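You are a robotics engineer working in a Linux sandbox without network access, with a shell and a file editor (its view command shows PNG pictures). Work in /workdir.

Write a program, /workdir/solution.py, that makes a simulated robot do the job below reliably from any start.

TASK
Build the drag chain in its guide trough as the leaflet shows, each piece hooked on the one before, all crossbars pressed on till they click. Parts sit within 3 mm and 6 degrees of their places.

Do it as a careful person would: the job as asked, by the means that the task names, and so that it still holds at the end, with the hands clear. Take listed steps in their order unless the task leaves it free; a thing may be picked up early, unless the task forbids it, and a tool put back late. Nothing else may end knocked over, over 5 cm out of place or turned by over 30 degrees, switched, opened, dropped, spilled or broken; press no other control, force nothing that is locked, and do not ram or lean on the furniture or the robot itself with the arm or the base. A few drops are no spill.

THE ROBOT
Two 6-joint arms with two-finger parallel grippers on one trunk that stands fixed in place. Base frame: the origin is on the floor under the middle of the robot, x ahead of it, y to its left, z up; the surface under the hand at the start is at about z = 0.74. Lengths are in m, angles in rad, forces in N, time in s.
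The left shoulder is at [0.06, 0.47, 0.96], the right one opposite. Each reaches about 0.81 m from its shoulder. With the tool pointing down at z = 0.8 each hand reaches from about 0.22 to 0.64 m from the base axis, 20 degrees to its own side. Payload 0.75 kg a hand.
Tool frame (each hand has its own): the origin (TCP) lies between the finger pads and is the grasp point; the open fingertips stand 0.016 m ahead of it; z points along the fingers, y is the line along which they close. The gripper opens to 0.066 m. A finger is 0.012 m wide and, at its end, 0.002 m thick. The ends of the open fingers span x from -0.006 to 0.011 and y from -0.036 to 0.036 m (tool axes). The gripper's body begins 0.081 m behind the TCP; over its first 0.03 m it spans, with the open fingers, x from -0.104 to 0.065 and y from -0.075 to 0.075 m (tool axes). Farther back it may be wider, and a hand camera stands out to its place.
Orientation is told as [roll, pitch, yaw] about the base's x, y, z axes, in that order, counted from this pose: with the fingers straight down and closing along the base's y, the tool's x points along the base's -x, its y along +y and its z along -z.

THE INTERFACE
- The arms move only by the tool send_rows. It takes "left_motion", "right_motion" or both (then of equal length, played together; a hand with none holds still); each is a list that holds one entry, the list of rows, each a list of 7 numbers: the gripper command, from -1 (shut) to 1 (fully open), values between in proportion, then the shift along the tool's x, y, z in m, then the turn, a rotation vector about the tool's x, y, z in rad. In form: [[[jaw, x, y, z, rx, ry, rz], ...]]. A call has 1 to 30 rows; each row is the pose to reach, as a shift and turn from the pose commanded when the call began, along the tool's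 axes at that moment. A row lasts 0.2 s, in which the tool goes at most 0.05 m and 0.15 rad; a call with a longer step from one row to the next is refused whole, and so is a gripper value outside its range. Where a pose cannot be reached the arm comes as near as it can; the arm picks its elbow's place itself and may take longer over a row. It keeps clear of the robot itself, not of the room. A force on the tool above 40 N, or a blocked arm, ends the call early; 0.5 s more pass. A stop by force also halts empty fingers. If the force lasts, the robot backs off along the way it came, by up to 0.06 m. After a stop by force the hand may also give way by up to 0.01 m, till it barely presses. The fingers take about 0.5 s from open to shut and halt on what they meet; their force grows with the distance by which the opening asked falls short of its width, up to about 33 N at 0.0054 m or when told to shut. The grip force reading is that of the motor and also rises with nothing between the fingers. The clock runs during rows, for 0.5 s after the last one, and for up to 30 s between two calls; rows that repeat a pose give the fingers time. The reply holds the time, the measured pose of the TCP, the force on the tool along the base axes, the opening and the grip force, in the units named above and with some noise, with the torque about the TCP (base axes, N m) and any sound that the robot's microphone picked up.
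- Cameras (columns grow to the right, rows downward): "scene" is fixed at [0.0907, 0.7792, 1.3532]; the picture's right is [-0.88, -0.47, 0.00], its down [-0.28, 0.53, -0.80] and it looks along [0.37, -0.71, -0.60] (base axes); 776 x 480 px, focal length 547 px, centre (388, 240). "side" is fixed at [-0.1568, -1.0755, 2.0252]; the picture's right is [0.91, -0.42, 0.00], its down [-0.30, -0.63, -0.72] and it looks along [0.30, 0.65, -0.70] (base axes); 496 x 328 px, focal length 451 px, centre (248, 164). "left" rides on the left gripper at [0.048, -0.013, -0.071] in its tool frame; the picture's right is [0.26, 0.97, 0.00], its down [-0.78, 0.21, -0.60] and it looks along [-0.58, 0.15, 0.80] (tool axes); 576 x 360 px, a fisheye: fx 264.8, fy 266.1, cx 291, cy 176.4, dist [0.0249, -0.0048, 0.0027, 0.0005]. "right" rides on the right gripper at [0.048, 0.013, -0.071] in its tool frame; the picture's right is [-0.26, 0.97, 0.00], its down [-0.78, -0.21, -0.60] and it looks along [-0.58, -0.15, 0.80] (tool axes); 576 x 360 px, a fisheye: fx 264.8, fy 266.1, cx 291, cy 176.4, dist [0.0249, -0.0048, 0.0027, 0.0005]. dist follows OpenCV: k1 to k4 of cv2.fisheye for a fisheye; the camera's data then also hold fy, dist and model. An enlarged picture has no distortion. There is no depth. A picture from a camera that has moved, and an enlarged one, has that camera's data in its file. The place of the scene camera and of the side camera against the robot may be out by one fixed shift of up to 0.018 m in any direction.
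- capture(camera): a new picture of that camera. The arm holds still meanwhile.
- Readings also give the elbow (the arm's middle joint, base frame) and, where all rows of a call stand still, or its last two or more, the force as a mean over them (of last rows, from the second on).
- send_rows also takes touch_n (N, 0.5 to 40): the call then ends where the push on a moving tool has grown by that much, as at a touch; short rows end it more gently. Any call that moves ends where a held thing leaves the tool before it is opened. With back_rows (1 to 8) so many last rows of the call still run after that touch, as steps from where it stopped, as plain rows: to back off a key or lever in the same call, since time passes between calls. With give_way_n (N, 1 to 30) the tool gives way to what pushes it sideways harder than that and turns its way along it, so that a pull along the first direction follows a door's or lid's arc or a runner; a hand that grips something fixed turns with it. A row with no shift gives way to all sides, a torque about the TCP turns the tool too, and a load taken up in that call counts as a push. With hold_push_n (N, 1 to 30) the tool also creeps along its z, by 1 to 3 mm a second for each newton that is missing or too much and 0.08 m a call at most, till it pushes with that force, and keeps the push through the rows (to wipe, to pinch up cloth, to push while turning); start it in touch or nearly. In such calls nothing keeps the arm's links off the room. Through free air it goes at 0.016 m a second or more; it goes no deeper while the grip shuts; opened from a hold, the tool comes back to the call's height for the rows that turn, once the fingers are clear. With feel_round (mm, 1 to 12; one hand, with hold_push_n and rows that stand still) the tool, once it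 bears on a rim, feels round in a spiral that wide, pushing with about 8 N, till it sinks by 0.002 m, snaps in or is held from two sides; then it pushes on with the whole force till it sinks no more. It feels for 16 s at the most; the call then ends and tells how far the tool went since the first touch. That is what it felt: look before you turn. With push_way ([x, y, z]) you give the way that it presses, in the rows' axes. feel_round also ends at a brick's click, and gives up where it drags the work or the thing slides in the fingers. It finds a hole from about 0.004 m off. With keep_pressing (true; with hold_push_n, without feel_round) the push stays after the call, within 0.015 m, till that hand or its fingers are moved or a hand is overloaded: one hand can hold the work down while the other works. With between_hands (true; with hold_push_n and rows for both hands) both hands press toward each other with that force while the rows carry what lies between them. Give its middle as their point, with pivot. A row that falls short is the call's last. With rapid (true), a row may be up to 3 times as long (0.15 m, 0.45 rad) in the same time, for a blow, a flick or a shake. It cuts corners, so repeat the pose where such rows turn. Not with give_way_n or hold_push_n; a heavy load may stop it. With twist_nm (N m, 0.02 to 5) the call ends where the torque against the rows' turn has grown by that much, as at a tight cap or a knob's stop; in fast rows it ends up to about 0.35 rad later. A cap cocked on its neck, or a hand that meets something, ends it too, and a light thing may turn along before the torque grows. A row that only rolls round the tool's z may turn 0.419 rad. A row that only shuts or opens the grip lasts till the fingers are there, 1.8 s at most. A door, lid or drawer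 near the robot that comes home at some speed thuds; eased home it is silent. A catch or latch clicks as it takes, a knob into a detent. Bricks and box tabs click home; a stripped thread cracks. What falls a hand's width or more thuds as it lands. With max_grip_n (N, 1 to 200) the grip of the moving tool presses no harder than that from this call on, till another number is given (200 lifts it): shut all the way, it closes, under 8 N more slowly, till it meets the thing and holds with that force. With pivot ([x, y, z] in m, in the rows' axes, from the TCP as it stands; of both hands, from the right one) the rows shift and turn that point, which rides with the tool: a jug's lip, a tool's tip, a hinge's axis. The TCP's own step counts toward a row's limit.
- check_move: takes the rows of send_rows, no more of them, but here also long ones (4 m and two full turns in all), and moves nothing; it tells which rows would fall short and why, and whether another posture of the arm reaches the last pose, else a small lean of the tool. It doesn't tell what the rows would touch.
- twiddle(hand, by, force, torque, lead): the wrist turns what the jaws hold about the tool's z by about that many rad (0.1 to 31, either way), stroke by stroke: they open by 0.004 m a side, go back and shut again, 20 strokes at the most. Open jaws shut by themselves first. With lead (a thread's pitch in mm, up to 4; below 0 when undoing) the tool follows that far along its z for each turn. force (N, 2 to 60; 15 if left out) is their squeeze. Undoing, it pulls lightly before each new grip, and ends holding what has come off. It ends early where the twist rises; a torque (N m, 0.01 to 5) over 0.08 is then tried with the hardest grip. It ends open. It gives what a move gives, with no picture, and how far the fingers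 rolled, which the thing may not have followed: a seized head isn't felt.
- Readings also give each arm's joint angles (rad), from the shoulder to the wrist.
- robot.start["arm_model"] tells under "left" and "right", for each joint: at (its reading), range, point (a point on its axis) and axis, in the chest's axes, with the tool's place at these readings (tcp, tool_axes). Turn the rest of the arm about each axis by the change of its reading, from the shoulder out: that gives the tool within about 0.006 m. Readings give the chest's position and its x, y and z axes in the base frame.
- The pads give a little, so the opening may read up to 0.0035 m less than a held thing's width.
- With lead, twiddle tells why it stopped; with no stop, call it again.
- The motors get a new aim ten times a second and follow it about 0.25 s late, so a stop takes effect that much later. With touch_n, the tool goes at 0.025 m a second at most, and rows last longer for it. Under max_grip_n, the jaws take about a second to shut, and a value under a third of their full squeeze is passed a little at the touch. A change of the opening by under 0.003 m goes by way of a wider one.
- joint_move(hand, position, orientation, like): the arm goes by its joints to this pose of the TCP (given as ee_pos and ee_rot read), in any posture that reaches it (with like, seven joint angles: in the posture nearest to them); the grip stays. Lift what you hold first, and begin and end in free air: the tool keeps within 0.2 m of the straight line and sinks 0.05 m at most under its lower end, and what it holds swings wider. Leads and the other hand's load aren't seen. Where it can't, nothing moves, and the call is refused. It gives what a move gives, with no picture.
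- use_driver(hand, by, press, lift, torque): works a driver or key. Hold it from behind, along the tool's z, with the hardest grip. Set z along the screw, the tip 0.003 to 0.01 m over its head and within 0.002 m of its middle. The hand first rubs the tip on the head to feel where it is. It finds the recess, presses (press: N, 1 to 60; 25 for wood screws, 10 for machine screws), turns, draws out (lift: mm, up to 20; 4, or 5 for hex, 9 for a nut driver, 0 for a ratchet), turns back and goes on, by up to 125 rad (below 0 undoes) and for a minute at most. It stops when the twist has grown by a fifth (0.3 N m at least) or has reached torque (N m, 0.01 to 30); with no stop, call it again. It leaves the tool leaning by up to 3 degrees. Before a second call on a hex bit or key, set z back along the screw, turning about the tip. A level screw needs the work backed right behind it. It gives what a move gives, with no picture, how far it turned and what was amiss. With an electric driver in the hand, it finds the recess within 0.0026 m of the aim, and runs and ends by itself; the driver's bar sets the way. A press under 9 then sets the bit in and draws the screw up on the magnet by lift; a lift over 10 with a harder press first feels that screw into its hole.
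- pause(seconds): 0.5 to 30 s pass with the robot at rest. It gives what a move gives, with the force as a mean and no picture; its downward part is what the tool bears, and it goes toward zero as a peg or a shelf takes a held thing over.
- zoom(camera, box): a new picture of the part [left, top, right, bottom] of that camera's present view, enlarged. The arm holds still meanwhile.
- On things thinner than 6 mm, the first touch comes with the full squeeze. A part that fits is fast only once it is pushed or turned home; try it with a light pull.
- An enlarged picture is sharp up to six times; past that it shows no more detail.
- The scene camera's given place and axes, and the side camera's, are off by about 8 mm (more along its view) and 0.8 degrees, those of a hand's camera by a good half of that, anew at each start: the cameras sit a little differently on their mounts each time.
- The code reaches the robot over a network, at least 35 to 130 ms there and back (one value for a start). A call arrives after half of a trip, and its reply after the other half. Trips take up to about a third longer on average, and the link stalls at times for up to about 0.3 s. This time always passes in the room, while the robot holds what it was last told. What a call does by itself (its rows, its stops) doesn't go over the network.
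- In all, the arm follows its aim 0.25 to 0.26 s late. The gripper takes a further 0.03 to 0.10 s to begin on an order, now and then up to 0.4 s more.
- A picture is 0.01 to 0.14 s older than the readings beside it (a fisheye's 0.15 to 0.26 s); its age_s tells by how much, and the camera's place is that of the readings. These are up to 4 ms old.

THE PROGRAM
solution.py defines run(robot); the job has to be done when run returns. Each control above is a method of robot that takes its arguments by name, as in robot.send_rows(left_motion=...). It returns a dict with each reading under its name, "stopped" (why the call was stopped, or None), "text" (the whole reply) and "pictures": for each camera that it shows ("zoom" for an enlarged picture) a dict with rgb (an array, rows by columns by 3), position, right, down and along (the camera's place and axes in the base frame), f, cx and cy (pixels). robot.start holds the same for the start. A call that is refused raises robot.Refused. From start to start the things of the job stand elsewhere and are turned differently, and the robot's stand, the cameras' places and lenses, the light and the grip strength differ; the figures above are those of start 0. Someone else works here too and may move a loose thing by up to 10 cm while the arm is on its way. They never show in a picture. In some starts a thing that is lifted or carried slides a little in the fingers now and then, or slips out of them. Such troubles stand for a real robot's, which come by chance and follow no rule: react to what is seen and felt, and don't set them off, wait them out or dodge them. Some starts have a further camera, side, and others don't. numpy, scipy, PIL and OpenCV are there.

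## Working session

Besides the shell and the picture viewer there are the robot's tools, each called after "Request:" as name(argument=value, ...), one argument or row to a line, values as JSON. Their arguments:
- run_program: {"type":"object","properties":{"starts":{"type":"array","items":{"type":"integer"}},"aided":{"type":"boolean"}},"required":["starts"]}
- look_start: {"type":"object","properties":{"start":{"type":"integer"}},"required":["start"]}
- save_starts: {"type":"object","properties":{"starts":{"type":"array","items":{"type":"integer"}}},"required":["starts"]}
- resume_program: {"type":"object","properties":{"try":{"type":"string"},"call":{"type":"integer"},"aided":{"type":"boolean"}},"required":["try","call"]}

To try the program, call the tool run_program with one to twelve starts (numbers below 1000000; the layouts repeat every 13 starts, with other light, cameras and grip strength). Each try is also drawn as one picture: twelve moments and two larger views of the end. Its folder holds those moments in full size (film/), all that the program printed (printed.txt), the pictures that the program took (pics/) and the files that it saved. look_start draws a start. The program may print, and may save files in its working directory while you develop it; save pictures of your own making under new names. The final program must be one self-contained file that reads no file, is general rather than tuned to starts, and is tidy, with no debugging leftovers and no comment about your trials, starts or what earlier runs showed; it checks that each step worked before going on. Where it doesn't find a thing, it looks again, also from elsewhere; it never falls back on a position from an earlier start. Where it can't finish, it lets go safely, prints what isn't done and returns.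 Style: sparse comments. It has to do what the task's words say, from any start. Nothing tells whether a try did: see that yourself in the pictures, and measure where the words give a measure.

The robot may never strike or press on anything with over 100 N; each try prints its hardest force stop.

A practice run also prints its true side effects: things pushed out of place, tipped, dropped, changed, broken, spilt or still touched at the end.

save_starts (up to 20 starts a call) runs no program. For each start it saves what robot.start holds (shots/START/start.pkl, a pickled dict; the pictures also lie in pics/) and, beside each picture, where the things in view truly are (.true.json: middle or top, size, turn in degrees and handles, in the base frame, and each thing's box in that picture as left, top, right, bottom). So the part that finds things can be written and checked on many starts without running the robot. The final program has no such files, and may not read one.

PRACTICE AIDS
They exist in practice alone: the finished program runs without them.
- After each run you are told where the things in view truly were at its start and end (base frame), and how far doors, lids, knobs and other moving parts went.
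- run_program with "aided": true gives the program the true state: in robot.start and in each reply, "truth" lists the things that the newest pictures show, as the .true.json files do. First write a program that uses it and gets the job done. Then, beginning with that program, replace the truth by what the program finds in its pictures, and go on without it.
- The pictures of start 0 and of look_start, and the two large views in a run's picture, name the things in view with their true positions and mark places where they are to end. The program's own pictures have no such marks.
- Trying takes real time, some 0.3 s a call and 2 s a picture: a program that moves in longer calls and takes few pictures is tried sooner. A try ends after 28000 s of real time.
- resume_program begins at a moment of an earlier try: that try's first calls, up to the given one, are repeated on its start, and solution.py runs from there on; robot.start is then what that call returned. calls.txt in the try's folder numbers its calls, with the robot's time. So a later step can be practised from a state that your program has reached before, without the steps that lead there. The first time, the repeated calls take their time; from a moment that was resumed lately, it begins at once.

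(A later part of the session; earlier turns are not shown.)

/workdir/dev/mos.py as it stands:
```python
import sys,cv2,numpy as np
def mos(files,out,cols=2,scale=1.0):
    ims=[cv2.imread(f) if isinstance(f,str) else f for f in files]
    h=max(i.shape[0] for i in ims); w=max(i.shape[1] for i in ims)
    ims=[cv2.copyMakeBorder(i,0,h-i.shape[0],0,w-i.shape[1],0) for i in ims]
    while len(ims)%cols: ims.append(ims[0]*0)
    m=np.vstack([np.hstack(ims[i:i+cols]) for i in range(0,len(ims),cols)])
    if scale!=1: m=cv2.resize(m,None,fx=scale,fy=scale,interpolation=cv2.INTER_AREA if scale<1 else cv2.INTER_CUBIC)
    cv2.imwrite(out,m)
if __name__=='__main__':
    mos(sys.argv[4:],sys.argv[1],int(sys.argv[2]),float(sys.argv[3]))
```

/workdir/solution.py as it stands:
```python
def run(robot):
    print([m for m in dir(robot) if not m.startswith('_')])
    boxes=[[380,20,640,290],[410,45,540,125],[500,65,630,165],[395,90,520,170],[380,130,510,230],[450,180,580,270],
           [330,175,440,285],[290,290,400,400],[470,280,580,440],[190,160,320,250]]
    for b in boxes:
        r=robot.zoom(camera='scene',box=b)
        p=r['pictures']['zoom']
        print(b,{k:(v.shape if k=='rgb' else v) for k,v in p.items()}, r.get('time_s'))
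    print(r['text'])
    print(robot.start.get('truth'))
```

View /workdir/pics/a.png

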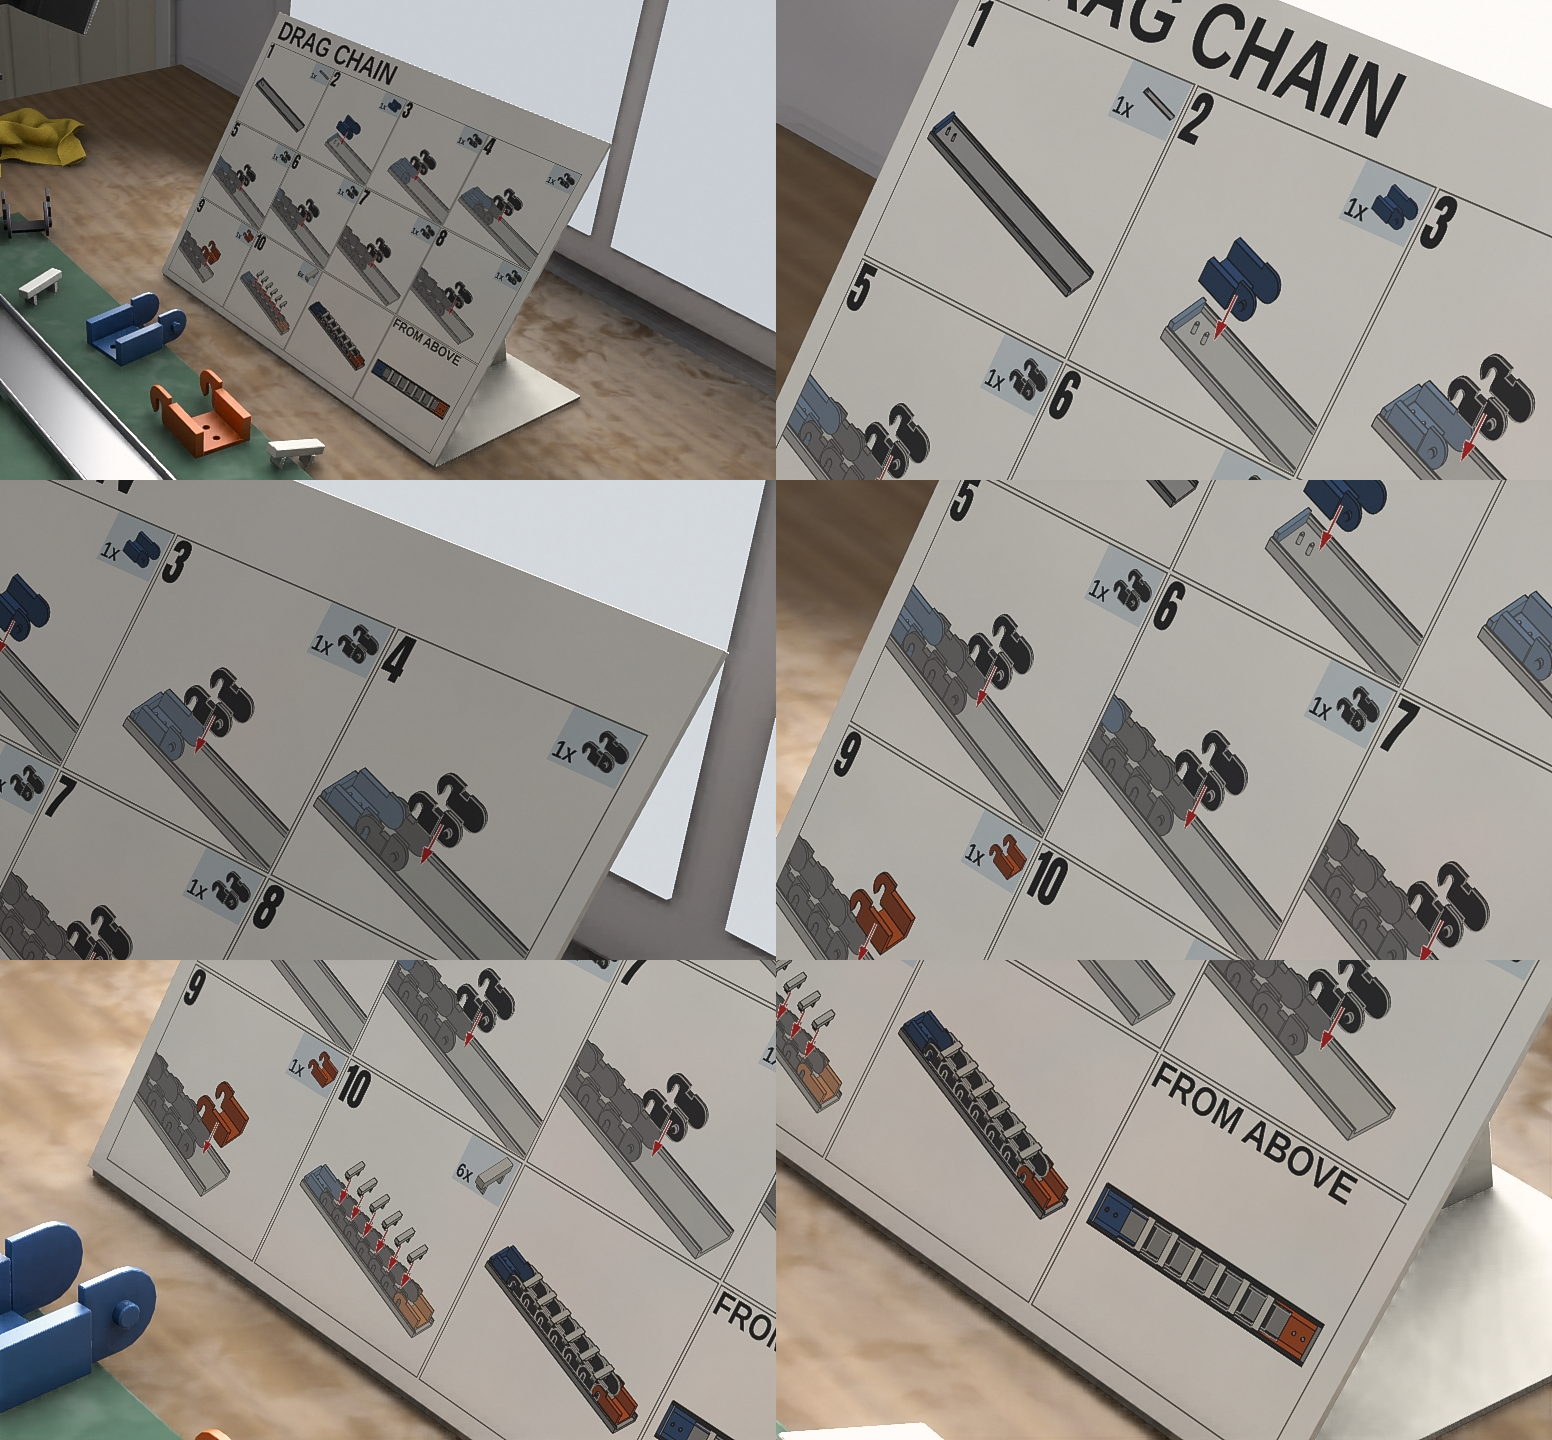

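View /workdir/pics/b.png

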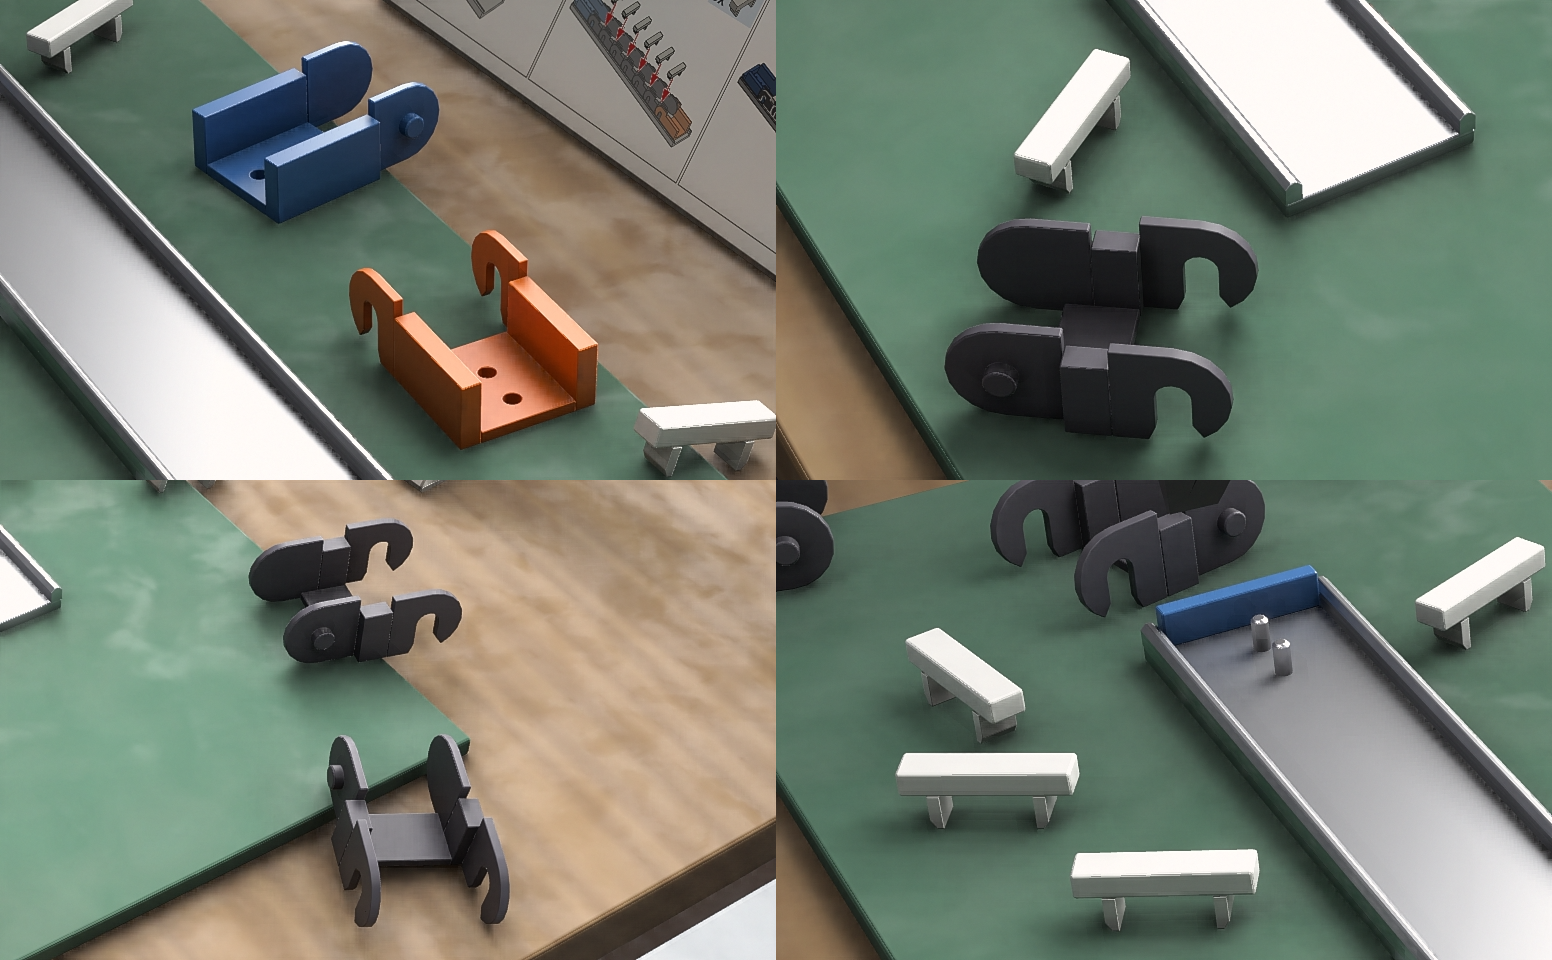

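```bash
cd /workdir && cat > dev/base0.py <<'EOF'
import pickle, time
import numpy as np, cv2
from scipy.spatial.transform import Rotation as Rot
R0=np.diag([-1.,1,-1])
def rpy(r,p,y): return Rot.from_euler('xyz',[r,p,y]).as_matrix()@R0
LOG=[]
class Bot:
    def __init__(s,robot):
        s.r=robot; s.last=dict(robot.start); LOG.append(('start',{},robot.start))
        s.jaw={'left':1.,'right':1.}
    def call(s,name,**k):
        t=time.time()
        r=getattr(s.r,name)(**k)
        s.last.update(r); r['wall']=time.time()-t; LOG.append((name,k,r)); return r
    def pose(s,h): return np.array(s.last[h+'_ee_pos']), rpy(*s.last[h+'_ee_rot'])
    def rel(s,h,dp,dr=(0,0,0),v=0.04,w=0.14,hold=0,**k):
        p,R=s.pose(h); d=R.T@np.array(dp,float); r=R.T@np.array(dr,float)
        n=int(max(1,np.ceil(np.linalg.norm(d)/v),np.ceil(np.linalg.norm(r)/w)))
        rows=[[s.jaw[h],*map(float,d*min(1,(i+1)/n)),*map(float,r*min(1,(i+1)/n))] for i in range(n+hold)]
        return s.call('send_rows',**{h+'_motion':[rows]},**k)
    def to(s,h,P,R,**k):
        p,Rm=s.pose(h)
        return s.rel(h,np.array(P)-p,Rot.from_matrix(R@Rm.T).as_rotvec(),**k)
    def save(s):
        pickle.dump(LOG,open('log.pkl','wb'))
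EOF
cat dev/base0.py > solution.py; cat >> solution.py <<'EOF'
def run(robot):
    import os
    print(os.getcwd(), os.cpu_count())
    t=time.time(); a=np.random.rand(500,500)
    for i in range(20): a@a
    print('mm',time.time()-t)
    b=Bot(robot); h='left'
    try:
        r=b.to('right',[0.35,-0.35,1.0],rpy(0,0,0)); print(r['text'], list(r['pictures']))
        r=b.call('capture',camera='right'); print(r['text'], list(r))
        for P,y in [([0.45,0.2,1.0],0),([0.482,0.2,0.9],0),([0.482,0.2,0.9],1.57),([0.482,0.2,0.83],1.57),([0.482,0.2,0.83],0),([0.482,0.2,0.83],-1.57),([0.482,0.2,0.9],-1.57)]:
            r=b.to(h,P,rpy(0,0,y),hold=2); print(P,y,r['left_ee_pos'],r['left_ee_rot'],r['left_wrist_force'],r['wall'])
            r=b.to(h,P,rpy(0,0,y),hold=2); print(P,y,r['left_ee_pos'],r['left_ee_rot'],r['left_wrist_force'],r['wall'])
            r=b.call('capture',camera=h); print(r['wall'])
        b.call('zoom',camera=h,box=[96,60,480,300])
        b.call('zoom',camera=h,box=[0,0,576,360])
        b.call('capture',camera='scene')
        for ax in range(3):
            for sg in [1]*8+[-1]*10:
                d=np.zeros(3); d[ax]=sg*0.001
                r=b.rel(h,d); print(ax,sg,r['left_ee_pos'],r['left_ee_rot'],r['left_wrist_force'],r['left_joint angles'],round(r['wall'],2),r['time_s'])
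    finally:
        b.save()
EOF
```

```text
(no output)
```

Request:
run_program(
  starts=[1],
  aided=true,
)

```text
start 1: the program ran to its end; ended at 68 s after 80 calls; force stops 0; side effects: none; picture: runs/003_start1/film.png
truly, at the start (base frame, m): blue anchor bracket middle [0.606, 0.098, 0.767], turned 9.0 degrees; orange end bracket middle [0.582, -0.055, 0.767], turned -92.0 degrees; loose chain link middle [0.338, 0.403, 0.767], turned -14.0 degrees; loose chain link middle [0.47, 0.329, 0.767], turned 14.0 degrees; loose chain link middle [0.617, 0.383, 0.767], turned -113.0 degrees; loose chain link middle [0.371, -0.219, 0.767], turned 143.0 degrees; loose chain link middle [0.559, -0.388, 0.762], turned 64.0 degrees; loose chain link middle [0.627, -0.268, 0.767], turned 164.0 degrees; white crossbar middle [0.383, 0.257, 0.76], turned 11.0 degrees; white crossbar middle [0.369, 0.193, 0.76], turned 59.0 degrees; white crossbar middle [0.559, 0.225, 0.76], turned -65.0 degrees; white crossbar middle [0.397, 0.11, 0.76], turned 61.0 degrees; white crossbar middle [0.625, -0.139, 0.755], turned -89.0 degrees; white crossbar middle [0.404, -0.132, 0.76], turned -54.0 degrees; guide trough middle [0.482, 0.035, 0.76], turned -90.0 degrees; chain kit board middle [0.47, 0.035, 0.745], turned -90.0 degrees
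truly, at the end (base frame, m): blue anchor bracket middle [0.606, 0.098, 0.767], turned 9.0 degrees; orange end bracket middle [0.582, -0.055, 0.767], turned -92.0 degrees; loose chain link middle [0.338, 0.403, 0.767], turned -14.0 degrees; loose chain link middle [0.47, 0.329, 0.767], turned 14.0 degrees; loose chain link middle [0.617, 0.383, 0.767], turned -113.0 degrees; loose chain link middle [0.371, -0.219, 0.767], turned 143.0 degrees; loose chain link middle [0.559, -0.388, 0.762], turned 64.0 degrees; loose chain link middle [0.627, -0.268, 0.767], turned 164.0 degrees; white crossbar middle [0.383, 0.257, 0.76], turned 11.0 degrees; white crossbar middle [0.369, 0.193, 0.76], turned 59.0 degrees; white crossbar middle [0.559, 0.225, 0.76], turned -65.0 degrees; white crossbar middle [0.397, 0.11, 0.76], turned 61.0 degrees; white crossbar middle [0.625, -0.139, 0.755], turned -89.0 degrees; white crossbar middle [0.404, -0.132, 0.76], turned -54.0 degrees; guide trough middle [0.482, 0.035, 0.76], turned -90.0 degrees; chain kit board middle [0.47, 0.035, 0.745], turned -90.0 degrees
1, -1.565] [-2.1, 0.7, -0.4] [0.565, 0.543, 0.0, 1.293, 0.0, 1.288, -1.002] 0.35 53.2
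1 -1 [0.4818, 0.201, 0.909] [0.017, -0.012, -1.567] [-3.4, 1.3, -0.7] [0.567, 0.543, 0.0, 1.288, 0.0, 1.29, -1.0] 0.54 54.0
2 1 [0.4817, 0.2007, 0.9091] [0.017, -0.012, -1.565] [-0.9, 1.5, 0.0] [0.569, 0.545, 0.0, 1.288, 0.0, 1.29, -0.998] 0.35 54.8
2 1 [0.4813, 0.2005, 0.9092] [0.017, -0.012, -1.565] [-1.7, 0.3, -1.3] [0.569, 0.543, 0.0, 1.288, 0.0, 1.292, -0.998] 0.33 55.5
2 1 [0.481, 0.2006, 0.9101] [0.016, -0.011, -1.565] [-1.5, -0.2, -1.1] [0.569, 0.543, 0.0, 1.285, 0.0, 1.297, -0.998] 0.31 56.3
2 1 [0.4809, 0.2006, 0.9103] [0.014, -0.011, -1.565] [-1.3, 0.3, -1.2] [0.569, 0.543, 0.0, 1.283, 0.0, 1.299, -0.998] 0.34 57.0
2 1 [0.4808, 0.201, 0.9108] [0.012, -0.009, -1.566] [-1.3, 1.4, -0.9] [0.569, 0.543, 0.0, 1.281, 0.0, 1.302, -0.998] 0.35 57.8
2 1 [0.4811, 0.2003, 0.9129] [0.012, -0.009, -1.566] [-1.3, 1.1, 0.1] [0.569, 0.543, 0.0, 1.276, 0.0, 1.307, -0.998] 0.34 58.5
2 1 [0.4808, 0.2005, 0.913] [0.012, -0.009, -1.566] [-0.8, 0.8, -0.6] [0.569, 0.543, 0.0, 1.274, 0.0, 1.309, -0.998] 0.52 59.3
2 1 [0.4809, 0.2005, 0.9132] [0.012, -0.009, -1.566] [-1.1, 1.2, -0.5] [0.569, 0.543, 0.0, 1.274, 0.0, 1.311, -0.998] 0.36 60.2
2 -1 [0.481, 0.2004, 0.9134] [0.012, -0.009, -1.566] [-0.5, 0.4, -0.2] [0.569, 0.543, 0.0, 1.274, 0.0, 1.311, -0.998] 0.32 60.9
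2 -1 [0.481, 0.2004, 0.9134] [0.012, -0.009, -1.566] [1.7, -0.9, -0.4] [0.569, 0.543, 0.0, 1.274, 0.0, 1.311, -0.998] 0.32 61.7
2 -1 [0.4813, 0.2002, 0.9133] [0.014, -0.009, -1.566] [1.0, -0.9, 0.5] [0.569, 0.543, 0.0, 1.274, 0.0, 1.307, -0.998] 0.31 62.4
2 -1 [0.4816, 0.2, 0.9132] [0.016, -0.01, -1.567] [2.0, -1.2, 0.8] [0.569, 0.543, 0.0, 1.274, 0.0, 1.306, -0.998] 0.33 63.2
2 -1 [0.4813, 0.2006, 0.9117] [0.016, -0.01, -1.567] [1.9, -1.1, 0.7] [0.569, 0.543, 0.0, 1.279, 0.0, 1.3, -0.998] 0.33 64.0
2 -1 [0.4817, 0.2003, 0.9117] [0.017, -0.012, -1.567] [1.4, -1.7, 0.1] [0.569, 0.543, 0.0, 1.279, 0.0, 1.297, -0.998] 0.54 64.7
2 -1 [0.4817, 0.2003, 0.9116] [0.017, -0.012, -1.567] [2.0, -1.4, 1.4] [0.569, 0.543, 0.0, 1.281, 0.0, 1.297, -0.998] 0.31 65.5
2 -1 [0.4816, 0.2002, 0.9103] [0.019, -0.012, -1.568] [2.0, -0.6, 0.6] [0.569, 0.543, 0.0, 1.285, 0.0, 1.293, -0.998] 0.35 66.2
2 -1 [0.4821, 0.1999, 0.9102] [0.021, -0.014, -1.567] [0.5, 0.0, 0.6] [0.569, 0.543, 0.0, 1.285, 0.0, 1.29, -0.998] 0.32 67.0
2 -1 [0.4823, 0.1997, 0.9096] [0.023, -0.014, -1.567] [1.4, -0.3, 0.7] [0.569, 0.543, 0.0, 1.286, 0.0, 1.286, -0.998] 0.33 67.8
```

```bash
cd /workdir && head -n 75 runs/003_start1/printed.txt | cut -c1-200; ls runs/003_start1 runs/003_start1/pics | grep -v json | tr '\n' ' '; P=runs/003_start1/pics; python3 dev/mos.py pics/a.png 3 1 $(ls $P/*left.png | tail -n 7) $(ls $P/*right.png | tail -n 1)
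```

```text
/workdir/runs/003_start1 2
mm 0.06383109092712402
time_s: 1.9
left_ee_pos: [0.3151, 0.1607, 1.0626]
left_ee_rot: [0.012, 0.009, -0.002]
left_wrist_force: [0.1, -0.2, 0.9]
left_ft_torque: [0.05, -0.02, 0.02]
left_finger_gap: 0.0661
left_grasp_force: 0.0
left_joint angles: [0.881, 0.152, 0.0, 1.37, 0.0, 1.635, 0.878]
left_elbow: [0.1284, 0.3902, 1.2484]
right_ee_pos: [0.353, -0.3476, 0.9965]
right_ee_rot: [0.005, 0.008, 0.0]
right_wrist_force: [2.1, 0.0, 1.6]
right_ft_torque: [-0.05, 0.08, 0.04]
right_finger_gap: 0.066
right_grasp_force: 0.1
right_joint angles: [0.389, -0.108, 0.0, 1.909, 0.009, 1.347, 0.387]
right_elbow: [0.0859, -0.4586, 1.2659]
right joints allow a turn about the tool's z of: [2.618, -3.316]
chest position: [-0.0001, -0.0001, 0.96]
chest axes: [[1.0, 0.0, 0.0], [0.0, 1.0, 0.0], [0.0, 0.0, 1.0]] []
taken ['stopped', 'text', 'taken', 'truth', 'pictures', 'wall']
[0.45, 0.2, 1.0] 0 [0.4468, 0.1995, 0.9987] [0.002, 0.005, 0.004] [-2.5, 2.1, -0.3] 0.7813742160797119
[0.45, 0.2, 1.0] 0 [0.4501, 0.1981, 1.001] [-0.005, -0.004, -0.007] [-2.2, 1.9, -1.4] 0.44858384132385254
0.7694427967071533
[0.482, 0.2, 0.9] 0 [0.4863, 0.2007, 0.9038] [-0.005, -0.004, 0.0] [0.3, -0.4, 1.3] 0.6260559558868408
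[0.482, 0.2, 0.9] 0 [0.4834, 0.2016, 0.8988] [0.0, 0.003, 0.002] [1.0, -0.8, 0.8] 0.5834887027740479
0.7227699756622314
[0.482, 0.2, 0.9] 1.57 [0.4795, 0.2007, 0.8938] [0.009, -0.003, 1.568] [0.7, 0.2, 0.0] 1.3039445877075195
[0.482, 0.2, 0.9] 1.57 [0.4791, 0.201, 0.8941] [0.011, -0.005, 1.574] [-0.3, -0.8, -1.1] 0.4219827651977539
1.053027868270874
[0.482, 0.2, 0.83] 1.57 [0.4894, 0.1958, 0.8445] [-0.022, 0.009, 1.565] [0.8, -0.7, 0.8] 0.5065886974334717
[0.482, 0.2, 0.83] 1.57 [0.4814, 0.2009, 0.83] [-0.006, -0.004, 1.571] [0.8, 0.0, 1.6] 0.4592885971069336
0.8142695426940918
[0.482, 0.2, 0.83] 0 [0.4792, 0.2006, 0.8277] [0.0, 0.007, 0.007] [-0.5, 0.2, 0.6] 1.2886252403259277
[0.482, 0.2, 0.83] 0 [0.481, 0.1997, 0.8287] [0.0, 0.007, -0.002] [-2.6, 1.4, 0.9] 0.62265944480896
0.6744465827941895
[0.482, 0.2, 0.83] -1.57 [0.4826, 0.2003, 0.8282] [0.002, 0.001, -1.567] [2.3, -0.9, 0.4] 1.2155969142913818
[0.482, 0.2, 0.83] -1.57 [0.4816, 0.2009, 0.8282] [-0.003, 0.003, -1.574] [-0.6, 0.6, 0.6] 0.42052435874938965
0.9087793827056885
[0.482, 0.2, 0.9] -1.57 [0.4805, 0.1979, 0.8921] [-0.017, 0.014, -1.574] [0.6, -0.2, -2.4] 0.5688910484313965
[0.482, 0.2, 0.9] -1.57 [0.4824, 0.1988, 0.9016] [0.0, -0.002, -1.569] [4.2, -1.9, 0.0] 0.438021183013916
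0.7270951271057129
0 1 [0.4832, 0.2001, 0.9017] [0.0, -0.002, -1.566] [2.8, -1.8, -0.7] [0.567, 0.571, 0.0, 1.265, 0.0, 1.306, -1.0] 0.32 27.4
0 1 [0.4834, 0.2004, 0.9018] [0.0, -0.002, -1.568] [2.9, -1.5, -0.1] [0.567, 0.571, 0.0, 1.265, 0.0, 1.306, -1.0] 0.3 28.2
0 1 [0.4843, 0.2016, 0.9019] [0.0, -0.002, -1.568] [0.7, 0.3, -0.7] [0.564, 0.571, 0.0, 1.265, 0.0, 1.306, -1.004] 0.29 29.0
0 1 [0.4845, 0.2018, 0.9021] [0.002, -0.002, -1.568] [0.4, -0.4, -1.3] [0.564, 0.571, 0.0, 1.265, 0.0, 1.306, -1.005] 0.31 29.7
0 1 [0.4861, 0.2025, 0.9035] [0.003, -0.004, -1.565] [-1.0, 0.9, -0.6] [0.56, 0.569, 0.0, 1.262, 0.0, 1.306, -1.007] 0.32 30.5
0 1 [0.4873, 0.2019, 0.9054] [0.009, -0.007, -1.567] [-0.4, -0.6, -1.2] [0.56, 0.569, 0.0, 1.255, 0.002, 1.307, -1.009] 0.3 31.3
0 1 [0.4886, 0.2015, 0.9067] [0.012, -0.009, -1.567] [-1.8, 1.6, -1.6] [0.559, 0.569, 0.0, 1.251, 0.0, 1.307, -1.011] 0.3 32.0
0 1 [0.4891, 0.2017, 0.9075] [0.014, -0.011, -1.567] [-2.0, 0.5, -0.9] [0.559, 0.569, 0.0, 1.248, 0.0, 1.307, -1.011] 0.48 32.8
0 -1 [0.4892, 0.2017, 0.9076] [0.014, -0.011, -1.567] [-0.3, 0.1, -1.6] [0.559, 0.569, 0.0, 1.248, 0.0, 1.307, -1.011] 0.29 33.5
0 -1 [0.4893, 0.2017, 0.9077] [0.014, -0.011, -1.567] [1.2, -0.4, 0.3] [0.559, 0.569, 0.0, 1.248, 0.0, 1.307, -1.011] 0.3 34.3
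0 -1 [0.4892, 0.2017, 0.9077] [0.014, -0.011, -1.567] [2.1, -1.3, 0.8] [0.559, 0.569, 0.0, 1.248, 0.0, 1.307, -1.011] 0.29 35.1
0 -1 [0.4883, 0.2023, 0.906] [0.011, -0.008, -1.567] [3.1, -2.5, 0.1] [0.559, 0.569, 0.0, 1.255, 0.0, 1.304, -1.009] 0.3 35.8
0 -1 [0.4871, 0.2024, 0.9044] [0.009, -0.007, -1.565] [2.6, -1.9, -0.1] [0.559, 0.569, 0.0, 1.26, 0.0, 1.302, -1.007] 0.31 36.6
0 -1 [0.4861, 0.2026, 0.9028] [0.007, -0.005, -1.567] [3.7, -1.8, 0.6] [0.56, 0.569, 0.0, 1.265, 0.0, 1.299, -1.007] 0.32 37.4
0 -1 [0.4849, 0.2029, 0.9013] [0.004, -0.003, -1.567] [4.1, -2.6, -0.2] [0.56, 0.569, 0.0, 1.272, 0.0, 1.297, -1.007] 0.55 38.1
0 -1 [0.4834, 0.2031, 0.9013] [0.004, -0.003, -1.567] [4.6, -2.4, -0.5] [0.562, 0.564, 0.0, 1.279, 0.0, 1.293, -1.005] 0.32 38.9
0 -1 [0.4827, 0.203, 0.9012] [0.004, -0.003, -1.566] [3.6, -2.0, -0.8] [0.564, 0.562, 0.0, 1.281, 0.0, 1.293, -1.004] 0.33 39.6
0 -1 [0.4822, 0.2027, 0.9013] [0.004, -0.003, -1.566] [3.5, -2.4, -0.6] [0.564, 0.562, 0.0, 1.283, 0.0, 1.293, -1.004] 0.32 40.4
1 1 [0.4811, 0.2033, 0.9016] [0.004, -0.003, -1.567] [4.0, -3.1, -0.2] [0.564, 0.557, 0.0, 1.292, 0.0, 1.29, -1.004] 0.33 41.1
1 1 [0.4808, 0.2036, 0.9017] [0.004, -0.003, -1.567] [3.5, -2.2, -0.3] [0.564, 0.555, 0.0, 1.293, 0.0, 1.29, -1.004] 0.35 41.9
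1 1 [0.4805, 0.2043, 0.9006] [0.004, -0.003, -1.567] [3.5, -2.2, -0.3] [0.564, 0.555, 0.0, 1.299, 0.0, 1.286, -1.005] 0.3 42.6
1 1 [0.4802, 0.2052, 0.9005] [0.002, -0.003, -1.567] [4.8, -2.1, 0.2] [0.562, 0.552, 0.0, 1.302, 0.0, 1.285, -1.007] 0.6 43.4
1 1 [0.48, 0.206, 0.9006] [0.002, -0.003, -1.567] [4.0, -2.2, -0.8] [0.56, 0.55, 0.0, 1.306, 0.0, 1.283, -1.007] 0.34 44.2
1 1 [0.4803, 0.2065, 0.9007] [0.002, -0.003, -1.567] [3.6, -1.8, -0.6] [0.56, 0.55, 0.0, 1.307, 0.0, 1.283, -1.009] 0.33 44.9
1 1 [0.4813, 0.2081, 0.9008] [0.004, -0.003, -1.567] [2.9, -1.6, -1.2] [0.555, 0.548, 0.0, 1.307, 0.0, 1.283, -1.012] 0.32 45.7
1 1 [0.4808, 0.2088, 0.9013] [0.004, -0.003, -1.567] [3.6, -2.6, -0.1] [0.555, 0.546, 0.0, 1.311, 0.0, 1.283, -1.014] 0.31 46.4
1 -1 [0.4807, 0.2088, 0.9014] [0.004, -0.003, -1.567] [2.9, -1.9, -0.6] [0.555, 0.546, 0.0, 1.311, 0.0, 1.281, -1.014] 0.31 47.2
1 -1 [0.4807, 0.2088, 0.9016] [0.004, -0.003, -1.567] [3.3, -1.2, -0.4] [0.555, 0.545, 0.0, 1.311, 0.0, 1.281, -1.014] 0.37 48.0
1 -1 [0.4807, 0.2088, 0.9017] [0.004, -0.003, -1.567] [1.7, -0.5, -1.3] [0.555, 0.545, 0.0, 1.311, 0.0, 1.281, -1.012] 0.52 48.7
1 -1 [0.4809, 0.2088, 0.9017] [0.004, -0.003, -1.567] [0.1, -1.3, -1.0] [0.555, 0.545, 0.0, 1.311, 0.0, 1.281, -1.012] 0.31 49.5
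1 -1 [0.4801, 0.2075, 0.9021] [0.005, -0.003, -1.567] [0.7, -0.3, -1.4] [0.559, 0.545, 0.0, 1.311, 0.0, 1.281, -1.009] 0.38 50.2
runs/003_start1: calls.txt film film.png log.pkl pics printed.txt solution.py  runs/003_start1/pics: 000_left.png 000_right.png 000_scene.png 000_side.png 002_right.png 005_left.png 009_left.png 013_left.png 016_left.png 020_left.png 024_left.png 027_left.png 028_zoom.png 029_zoom.png 030_scene.png 
```

View /workdir/pics/a.png

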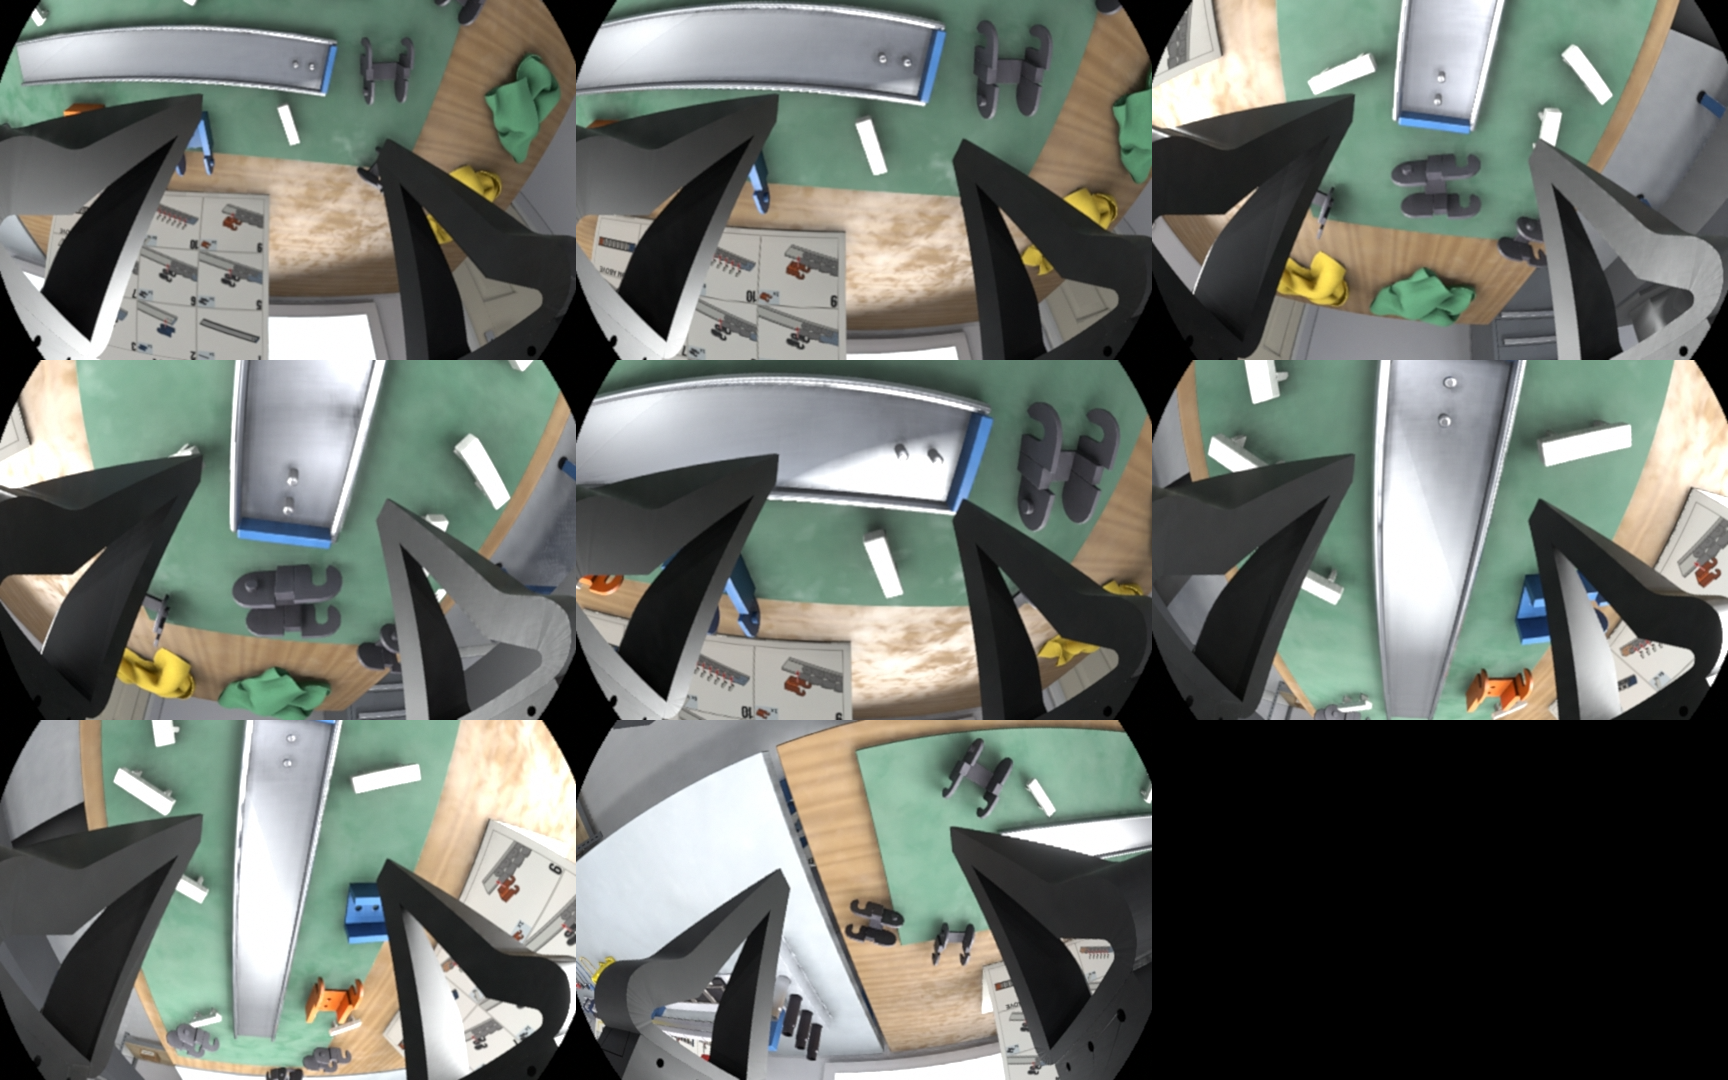

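```bash
cd /workdir && P=runs/003_start1/pics; cat $P/02[789]*.json; python3 dev/mos.py pics/a.png 2 1 $P/028_zoom.png $P/029_zoom.png $P/030_scene.png runs/003_start1/film/03*
```

```text
{"position": [0.4696, 0.247, 0.9729], "right": [0.966, 0.2587, -0.0001], "down": [0.2075, -0.7743, 0.5979], "along": [0.1545, -0.5776, -0.8015], "f": 264.8, "cx": 291.0, "cy": 176.4, "fy": 266.1, "dist": [0.0249, -0.0048, 0.0027, 0.0005], "model": "fisheye", "age_s": 0.187}{"position": [0.4696, 0.2471, 0.9729], "right": [0.966, 0.2587, -0.0001], "down": [0.2075, -0.7743, 0.5979], "along": [0.1545, -0.5776, -0.8016], "f": 302.1, "cx": 294.4, "cy": 281.5, "age_s": 0.18}{"position": [0.4696, 0.2471, 0.9729], "right": [0.966, 0.2587, -0.0002], "down": [0.2076, -0.7743, 0.5979], "along": [0.1545, -0.5776, -0.8016], "f": 134.3, "cx": 287.8, "cy": 287.8, "age_s": 0.197}
```

View /workdir/pics/a.png

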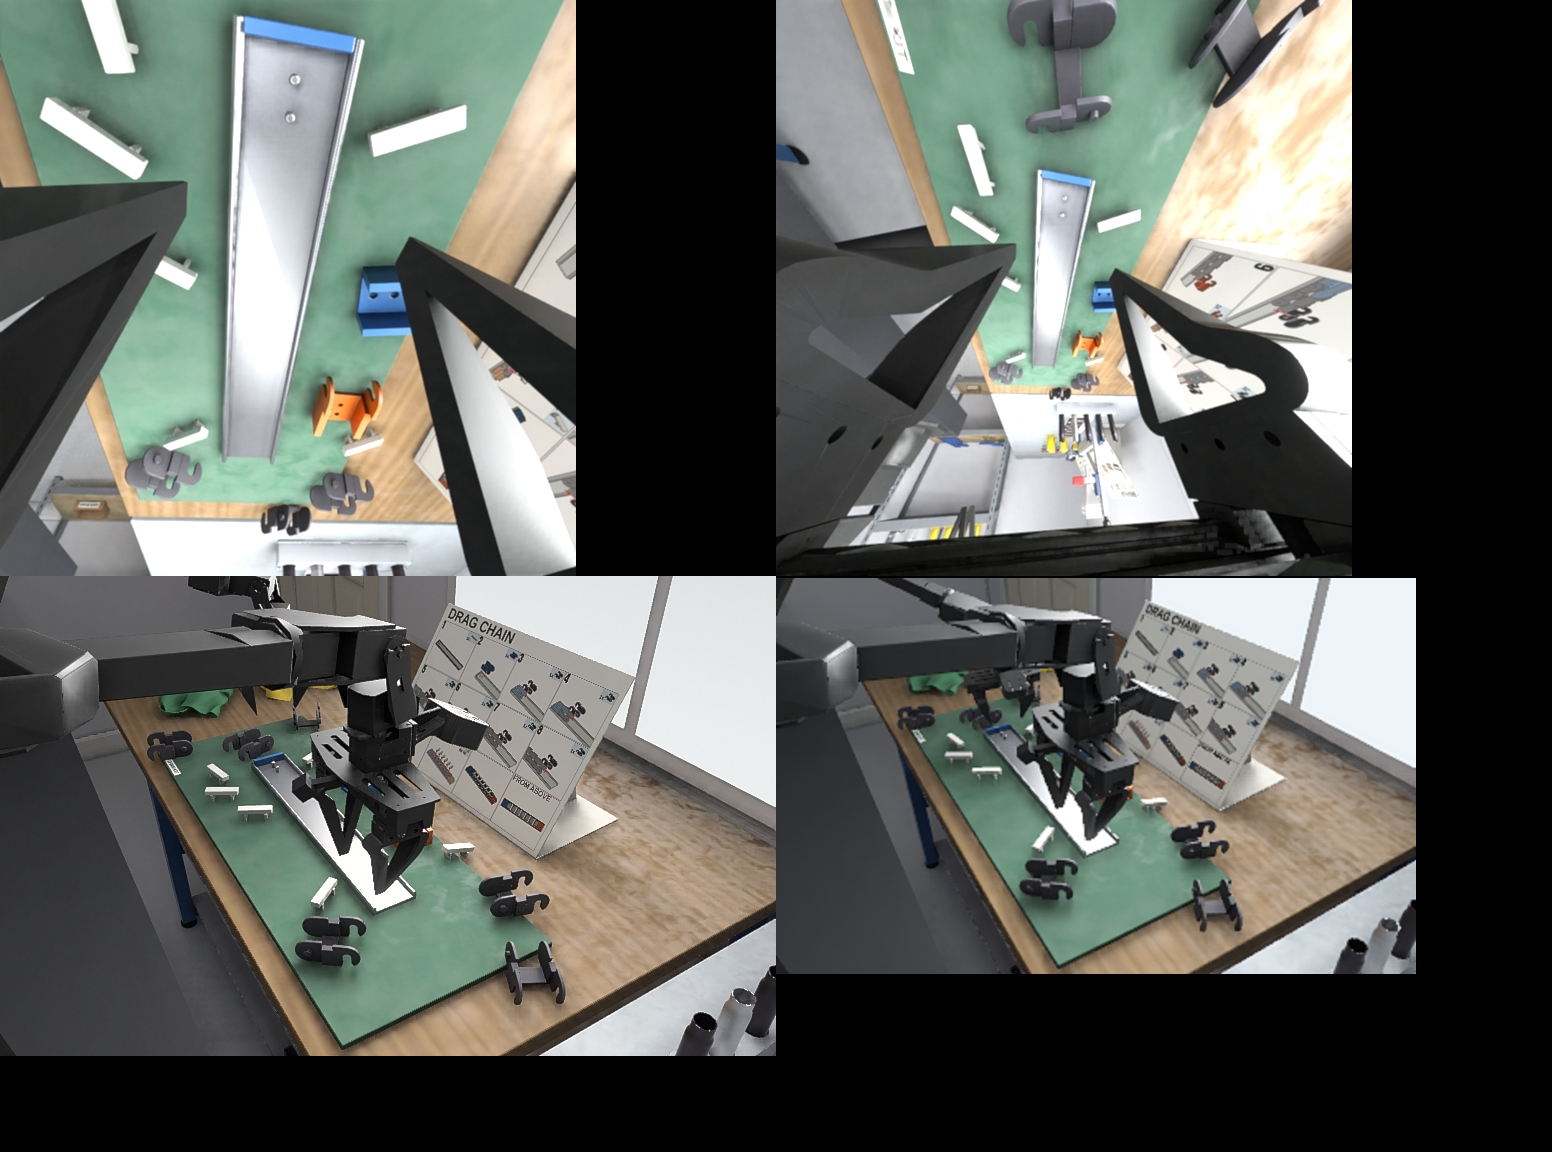

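Request:
look_start(
  start=1,
)

```text
time_s: 0.0
left_ee_pos: [0.3151, 0.1607, 1.0626]
left_ee_rot: [0.012, 0.009, -0.002]
left_wrist_force: [-0.2, 0.5, -0.3]
left_ft_torque: [-0.01, 0.01, -0.03]
left_finger_gap: 0.0661
left_grasp_force: 0.1
left_joint angles: [0.881, 0.152, 0.0, 1.37, 0.0, 1.635, 0.878]
left_elbow: [0.1284, 0.3902, 1.2484]
right_ee_pos: [0.3236, -0.141, 1.0622]
right_ee_rot: [-0.012, 0.009, 0.003]
right_wrist_force: [-0.1, 0.3, -0.2]
right_ft_torque: [0.0, 0.0, 0.02]
right_finger_gap: 0.066
right_grasp_force: 0.0
right_joint angles: [0.895, 0.227, 0.0, 1.267, 0.0, 1.663, 0.892]
right_elbow: [0.139, -0.3745, 1.2392]
chest position: [-0.0001, -0.0001, 0.96]
chest axes: [[1.0, 0.0, 0.0], [0.0, 1.0, 0.0], [0.0, 0.0, 1.0]]
pictures: runs/004_start1/pics/000_scene.png, runs/004_start1/pics/000_right.png, runs/004_start1/pics/000_left.png, runs/004_start1/pics/000_side.png
```

View /workdir/runs/004_start1/pics/000_scene.png

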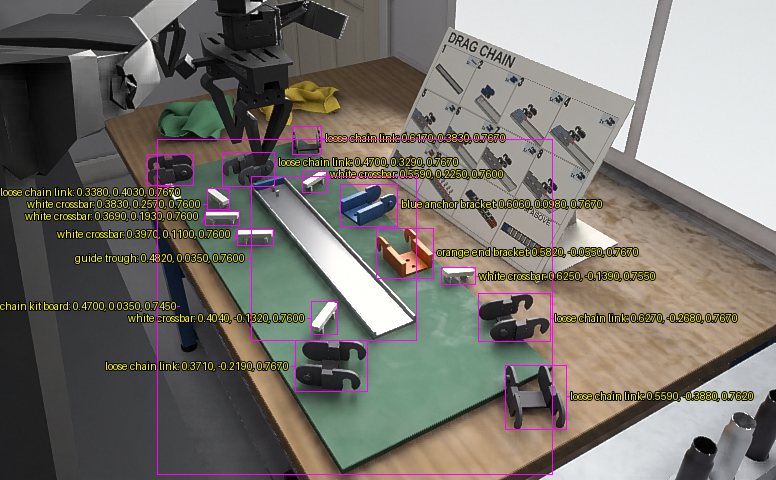

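```bash
cd /workdir && cat dev/base0.py > solution.py; cat >> solution.py <<'EOF'
def fish(h,b,X):
    p,R=b.pose(h); s=1 if h=='left' else -1
    C=np.array([[0.26*s,0.97,0],[-0.78,0.21*s,-0.6],[-0.58,0.15*s,0.8]])
    v=C@(R.T@(np.array(X)-p)-[0.048,-0.013*s,-0.071])
    r=np.hypot(v[0],v[1]); th=np.arctan2(r,v[2]); th*=1+0.025*th*th
    return np.array([291,176.4])+265*th*v[:2]/r, np.linalg.norm(v)
def run(robot):
    b=Bot(robot)
    def view(h,X,yaw,back,size,z=0.825,pitch=0):
        X=np.array(X); R=rpy(0,pitch,yaw); s=1 if h=='left' else -1
        a=yaw+0.26*s
        P=np.array([X[0]-back*np.cos(a),X[1]-back*np.sin(a),z])
        b.to(h,P+[0,0,0.02],R,hold=1); b.to(h,P,R,hold=2)
        uv,d=fish(h,b,X); w=265*size/d/2+12
        uv=np.clip(uv,[w,w],[576-w,360-w])
        r=b.call('zoom',camera=h,box=[int(uv[0]-w),int(uv[1]-w),int(uv[0]+w),int(uv[1]+w)])
        print(len(LOG)-1,X,uv,w,{k:v for k,v in r['pictures']['zoom'].items() if k in('f','cx','cy')})
    try:
        view('right',[0.315,-0.374,0.747],1.3,0,0.07)
        view('right',[0.315,-0.374,0.747],0,0,0.07)
        L=[0.381,-0.233,0.767]
        view('right',L,np.radians(64),0,0.1)
        view('right',L,np.radians(64+15),0.14,0.1)
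        view('right',L,np.radians(-26+15),0.14,0.1)
        L=[0.583,-0.163,0.767]
        view('right',L,np.radians(9+15),0.14,0.1)
        view('right',[0.482,-0.193,0.76],np.radians(90+15),0.12,0.09)
        view('right',[0.381,-0.026,0.76],np.radians(93+15),0.12,0.07)
        view('right',[0.381,-0.026,0.76],np.radians(3+15),0.1,0.07)
        view('right',[0.633,0,0.765],np.radians(-5+15),0.13,0.1)
        b.to('right',[0.3,-0.4,1.0],rpy(0,0,0))
        view('left',[0.482,0.24,0.76],np.radians(90-15),0.1,0.09)
        view('left',[0.482,0.24,0.76],np.radians(-15),0.1,0.09)
        view('left',[0.482,0.24,0.76],np.radians(-15),0.,0.09)
        view('left',[0.591,0.21,0.767],np.radians(7-15),0.1,0.1)
        view('left',[0.591,0.21,0.767],np.radians(7-15),0.01,0.1)
        view('left',[0.591,0.21,0.767],np.radians(-83-15),0.06,0.1)
    finally:
        b.save()
EOF
```

```text
(no output)
```

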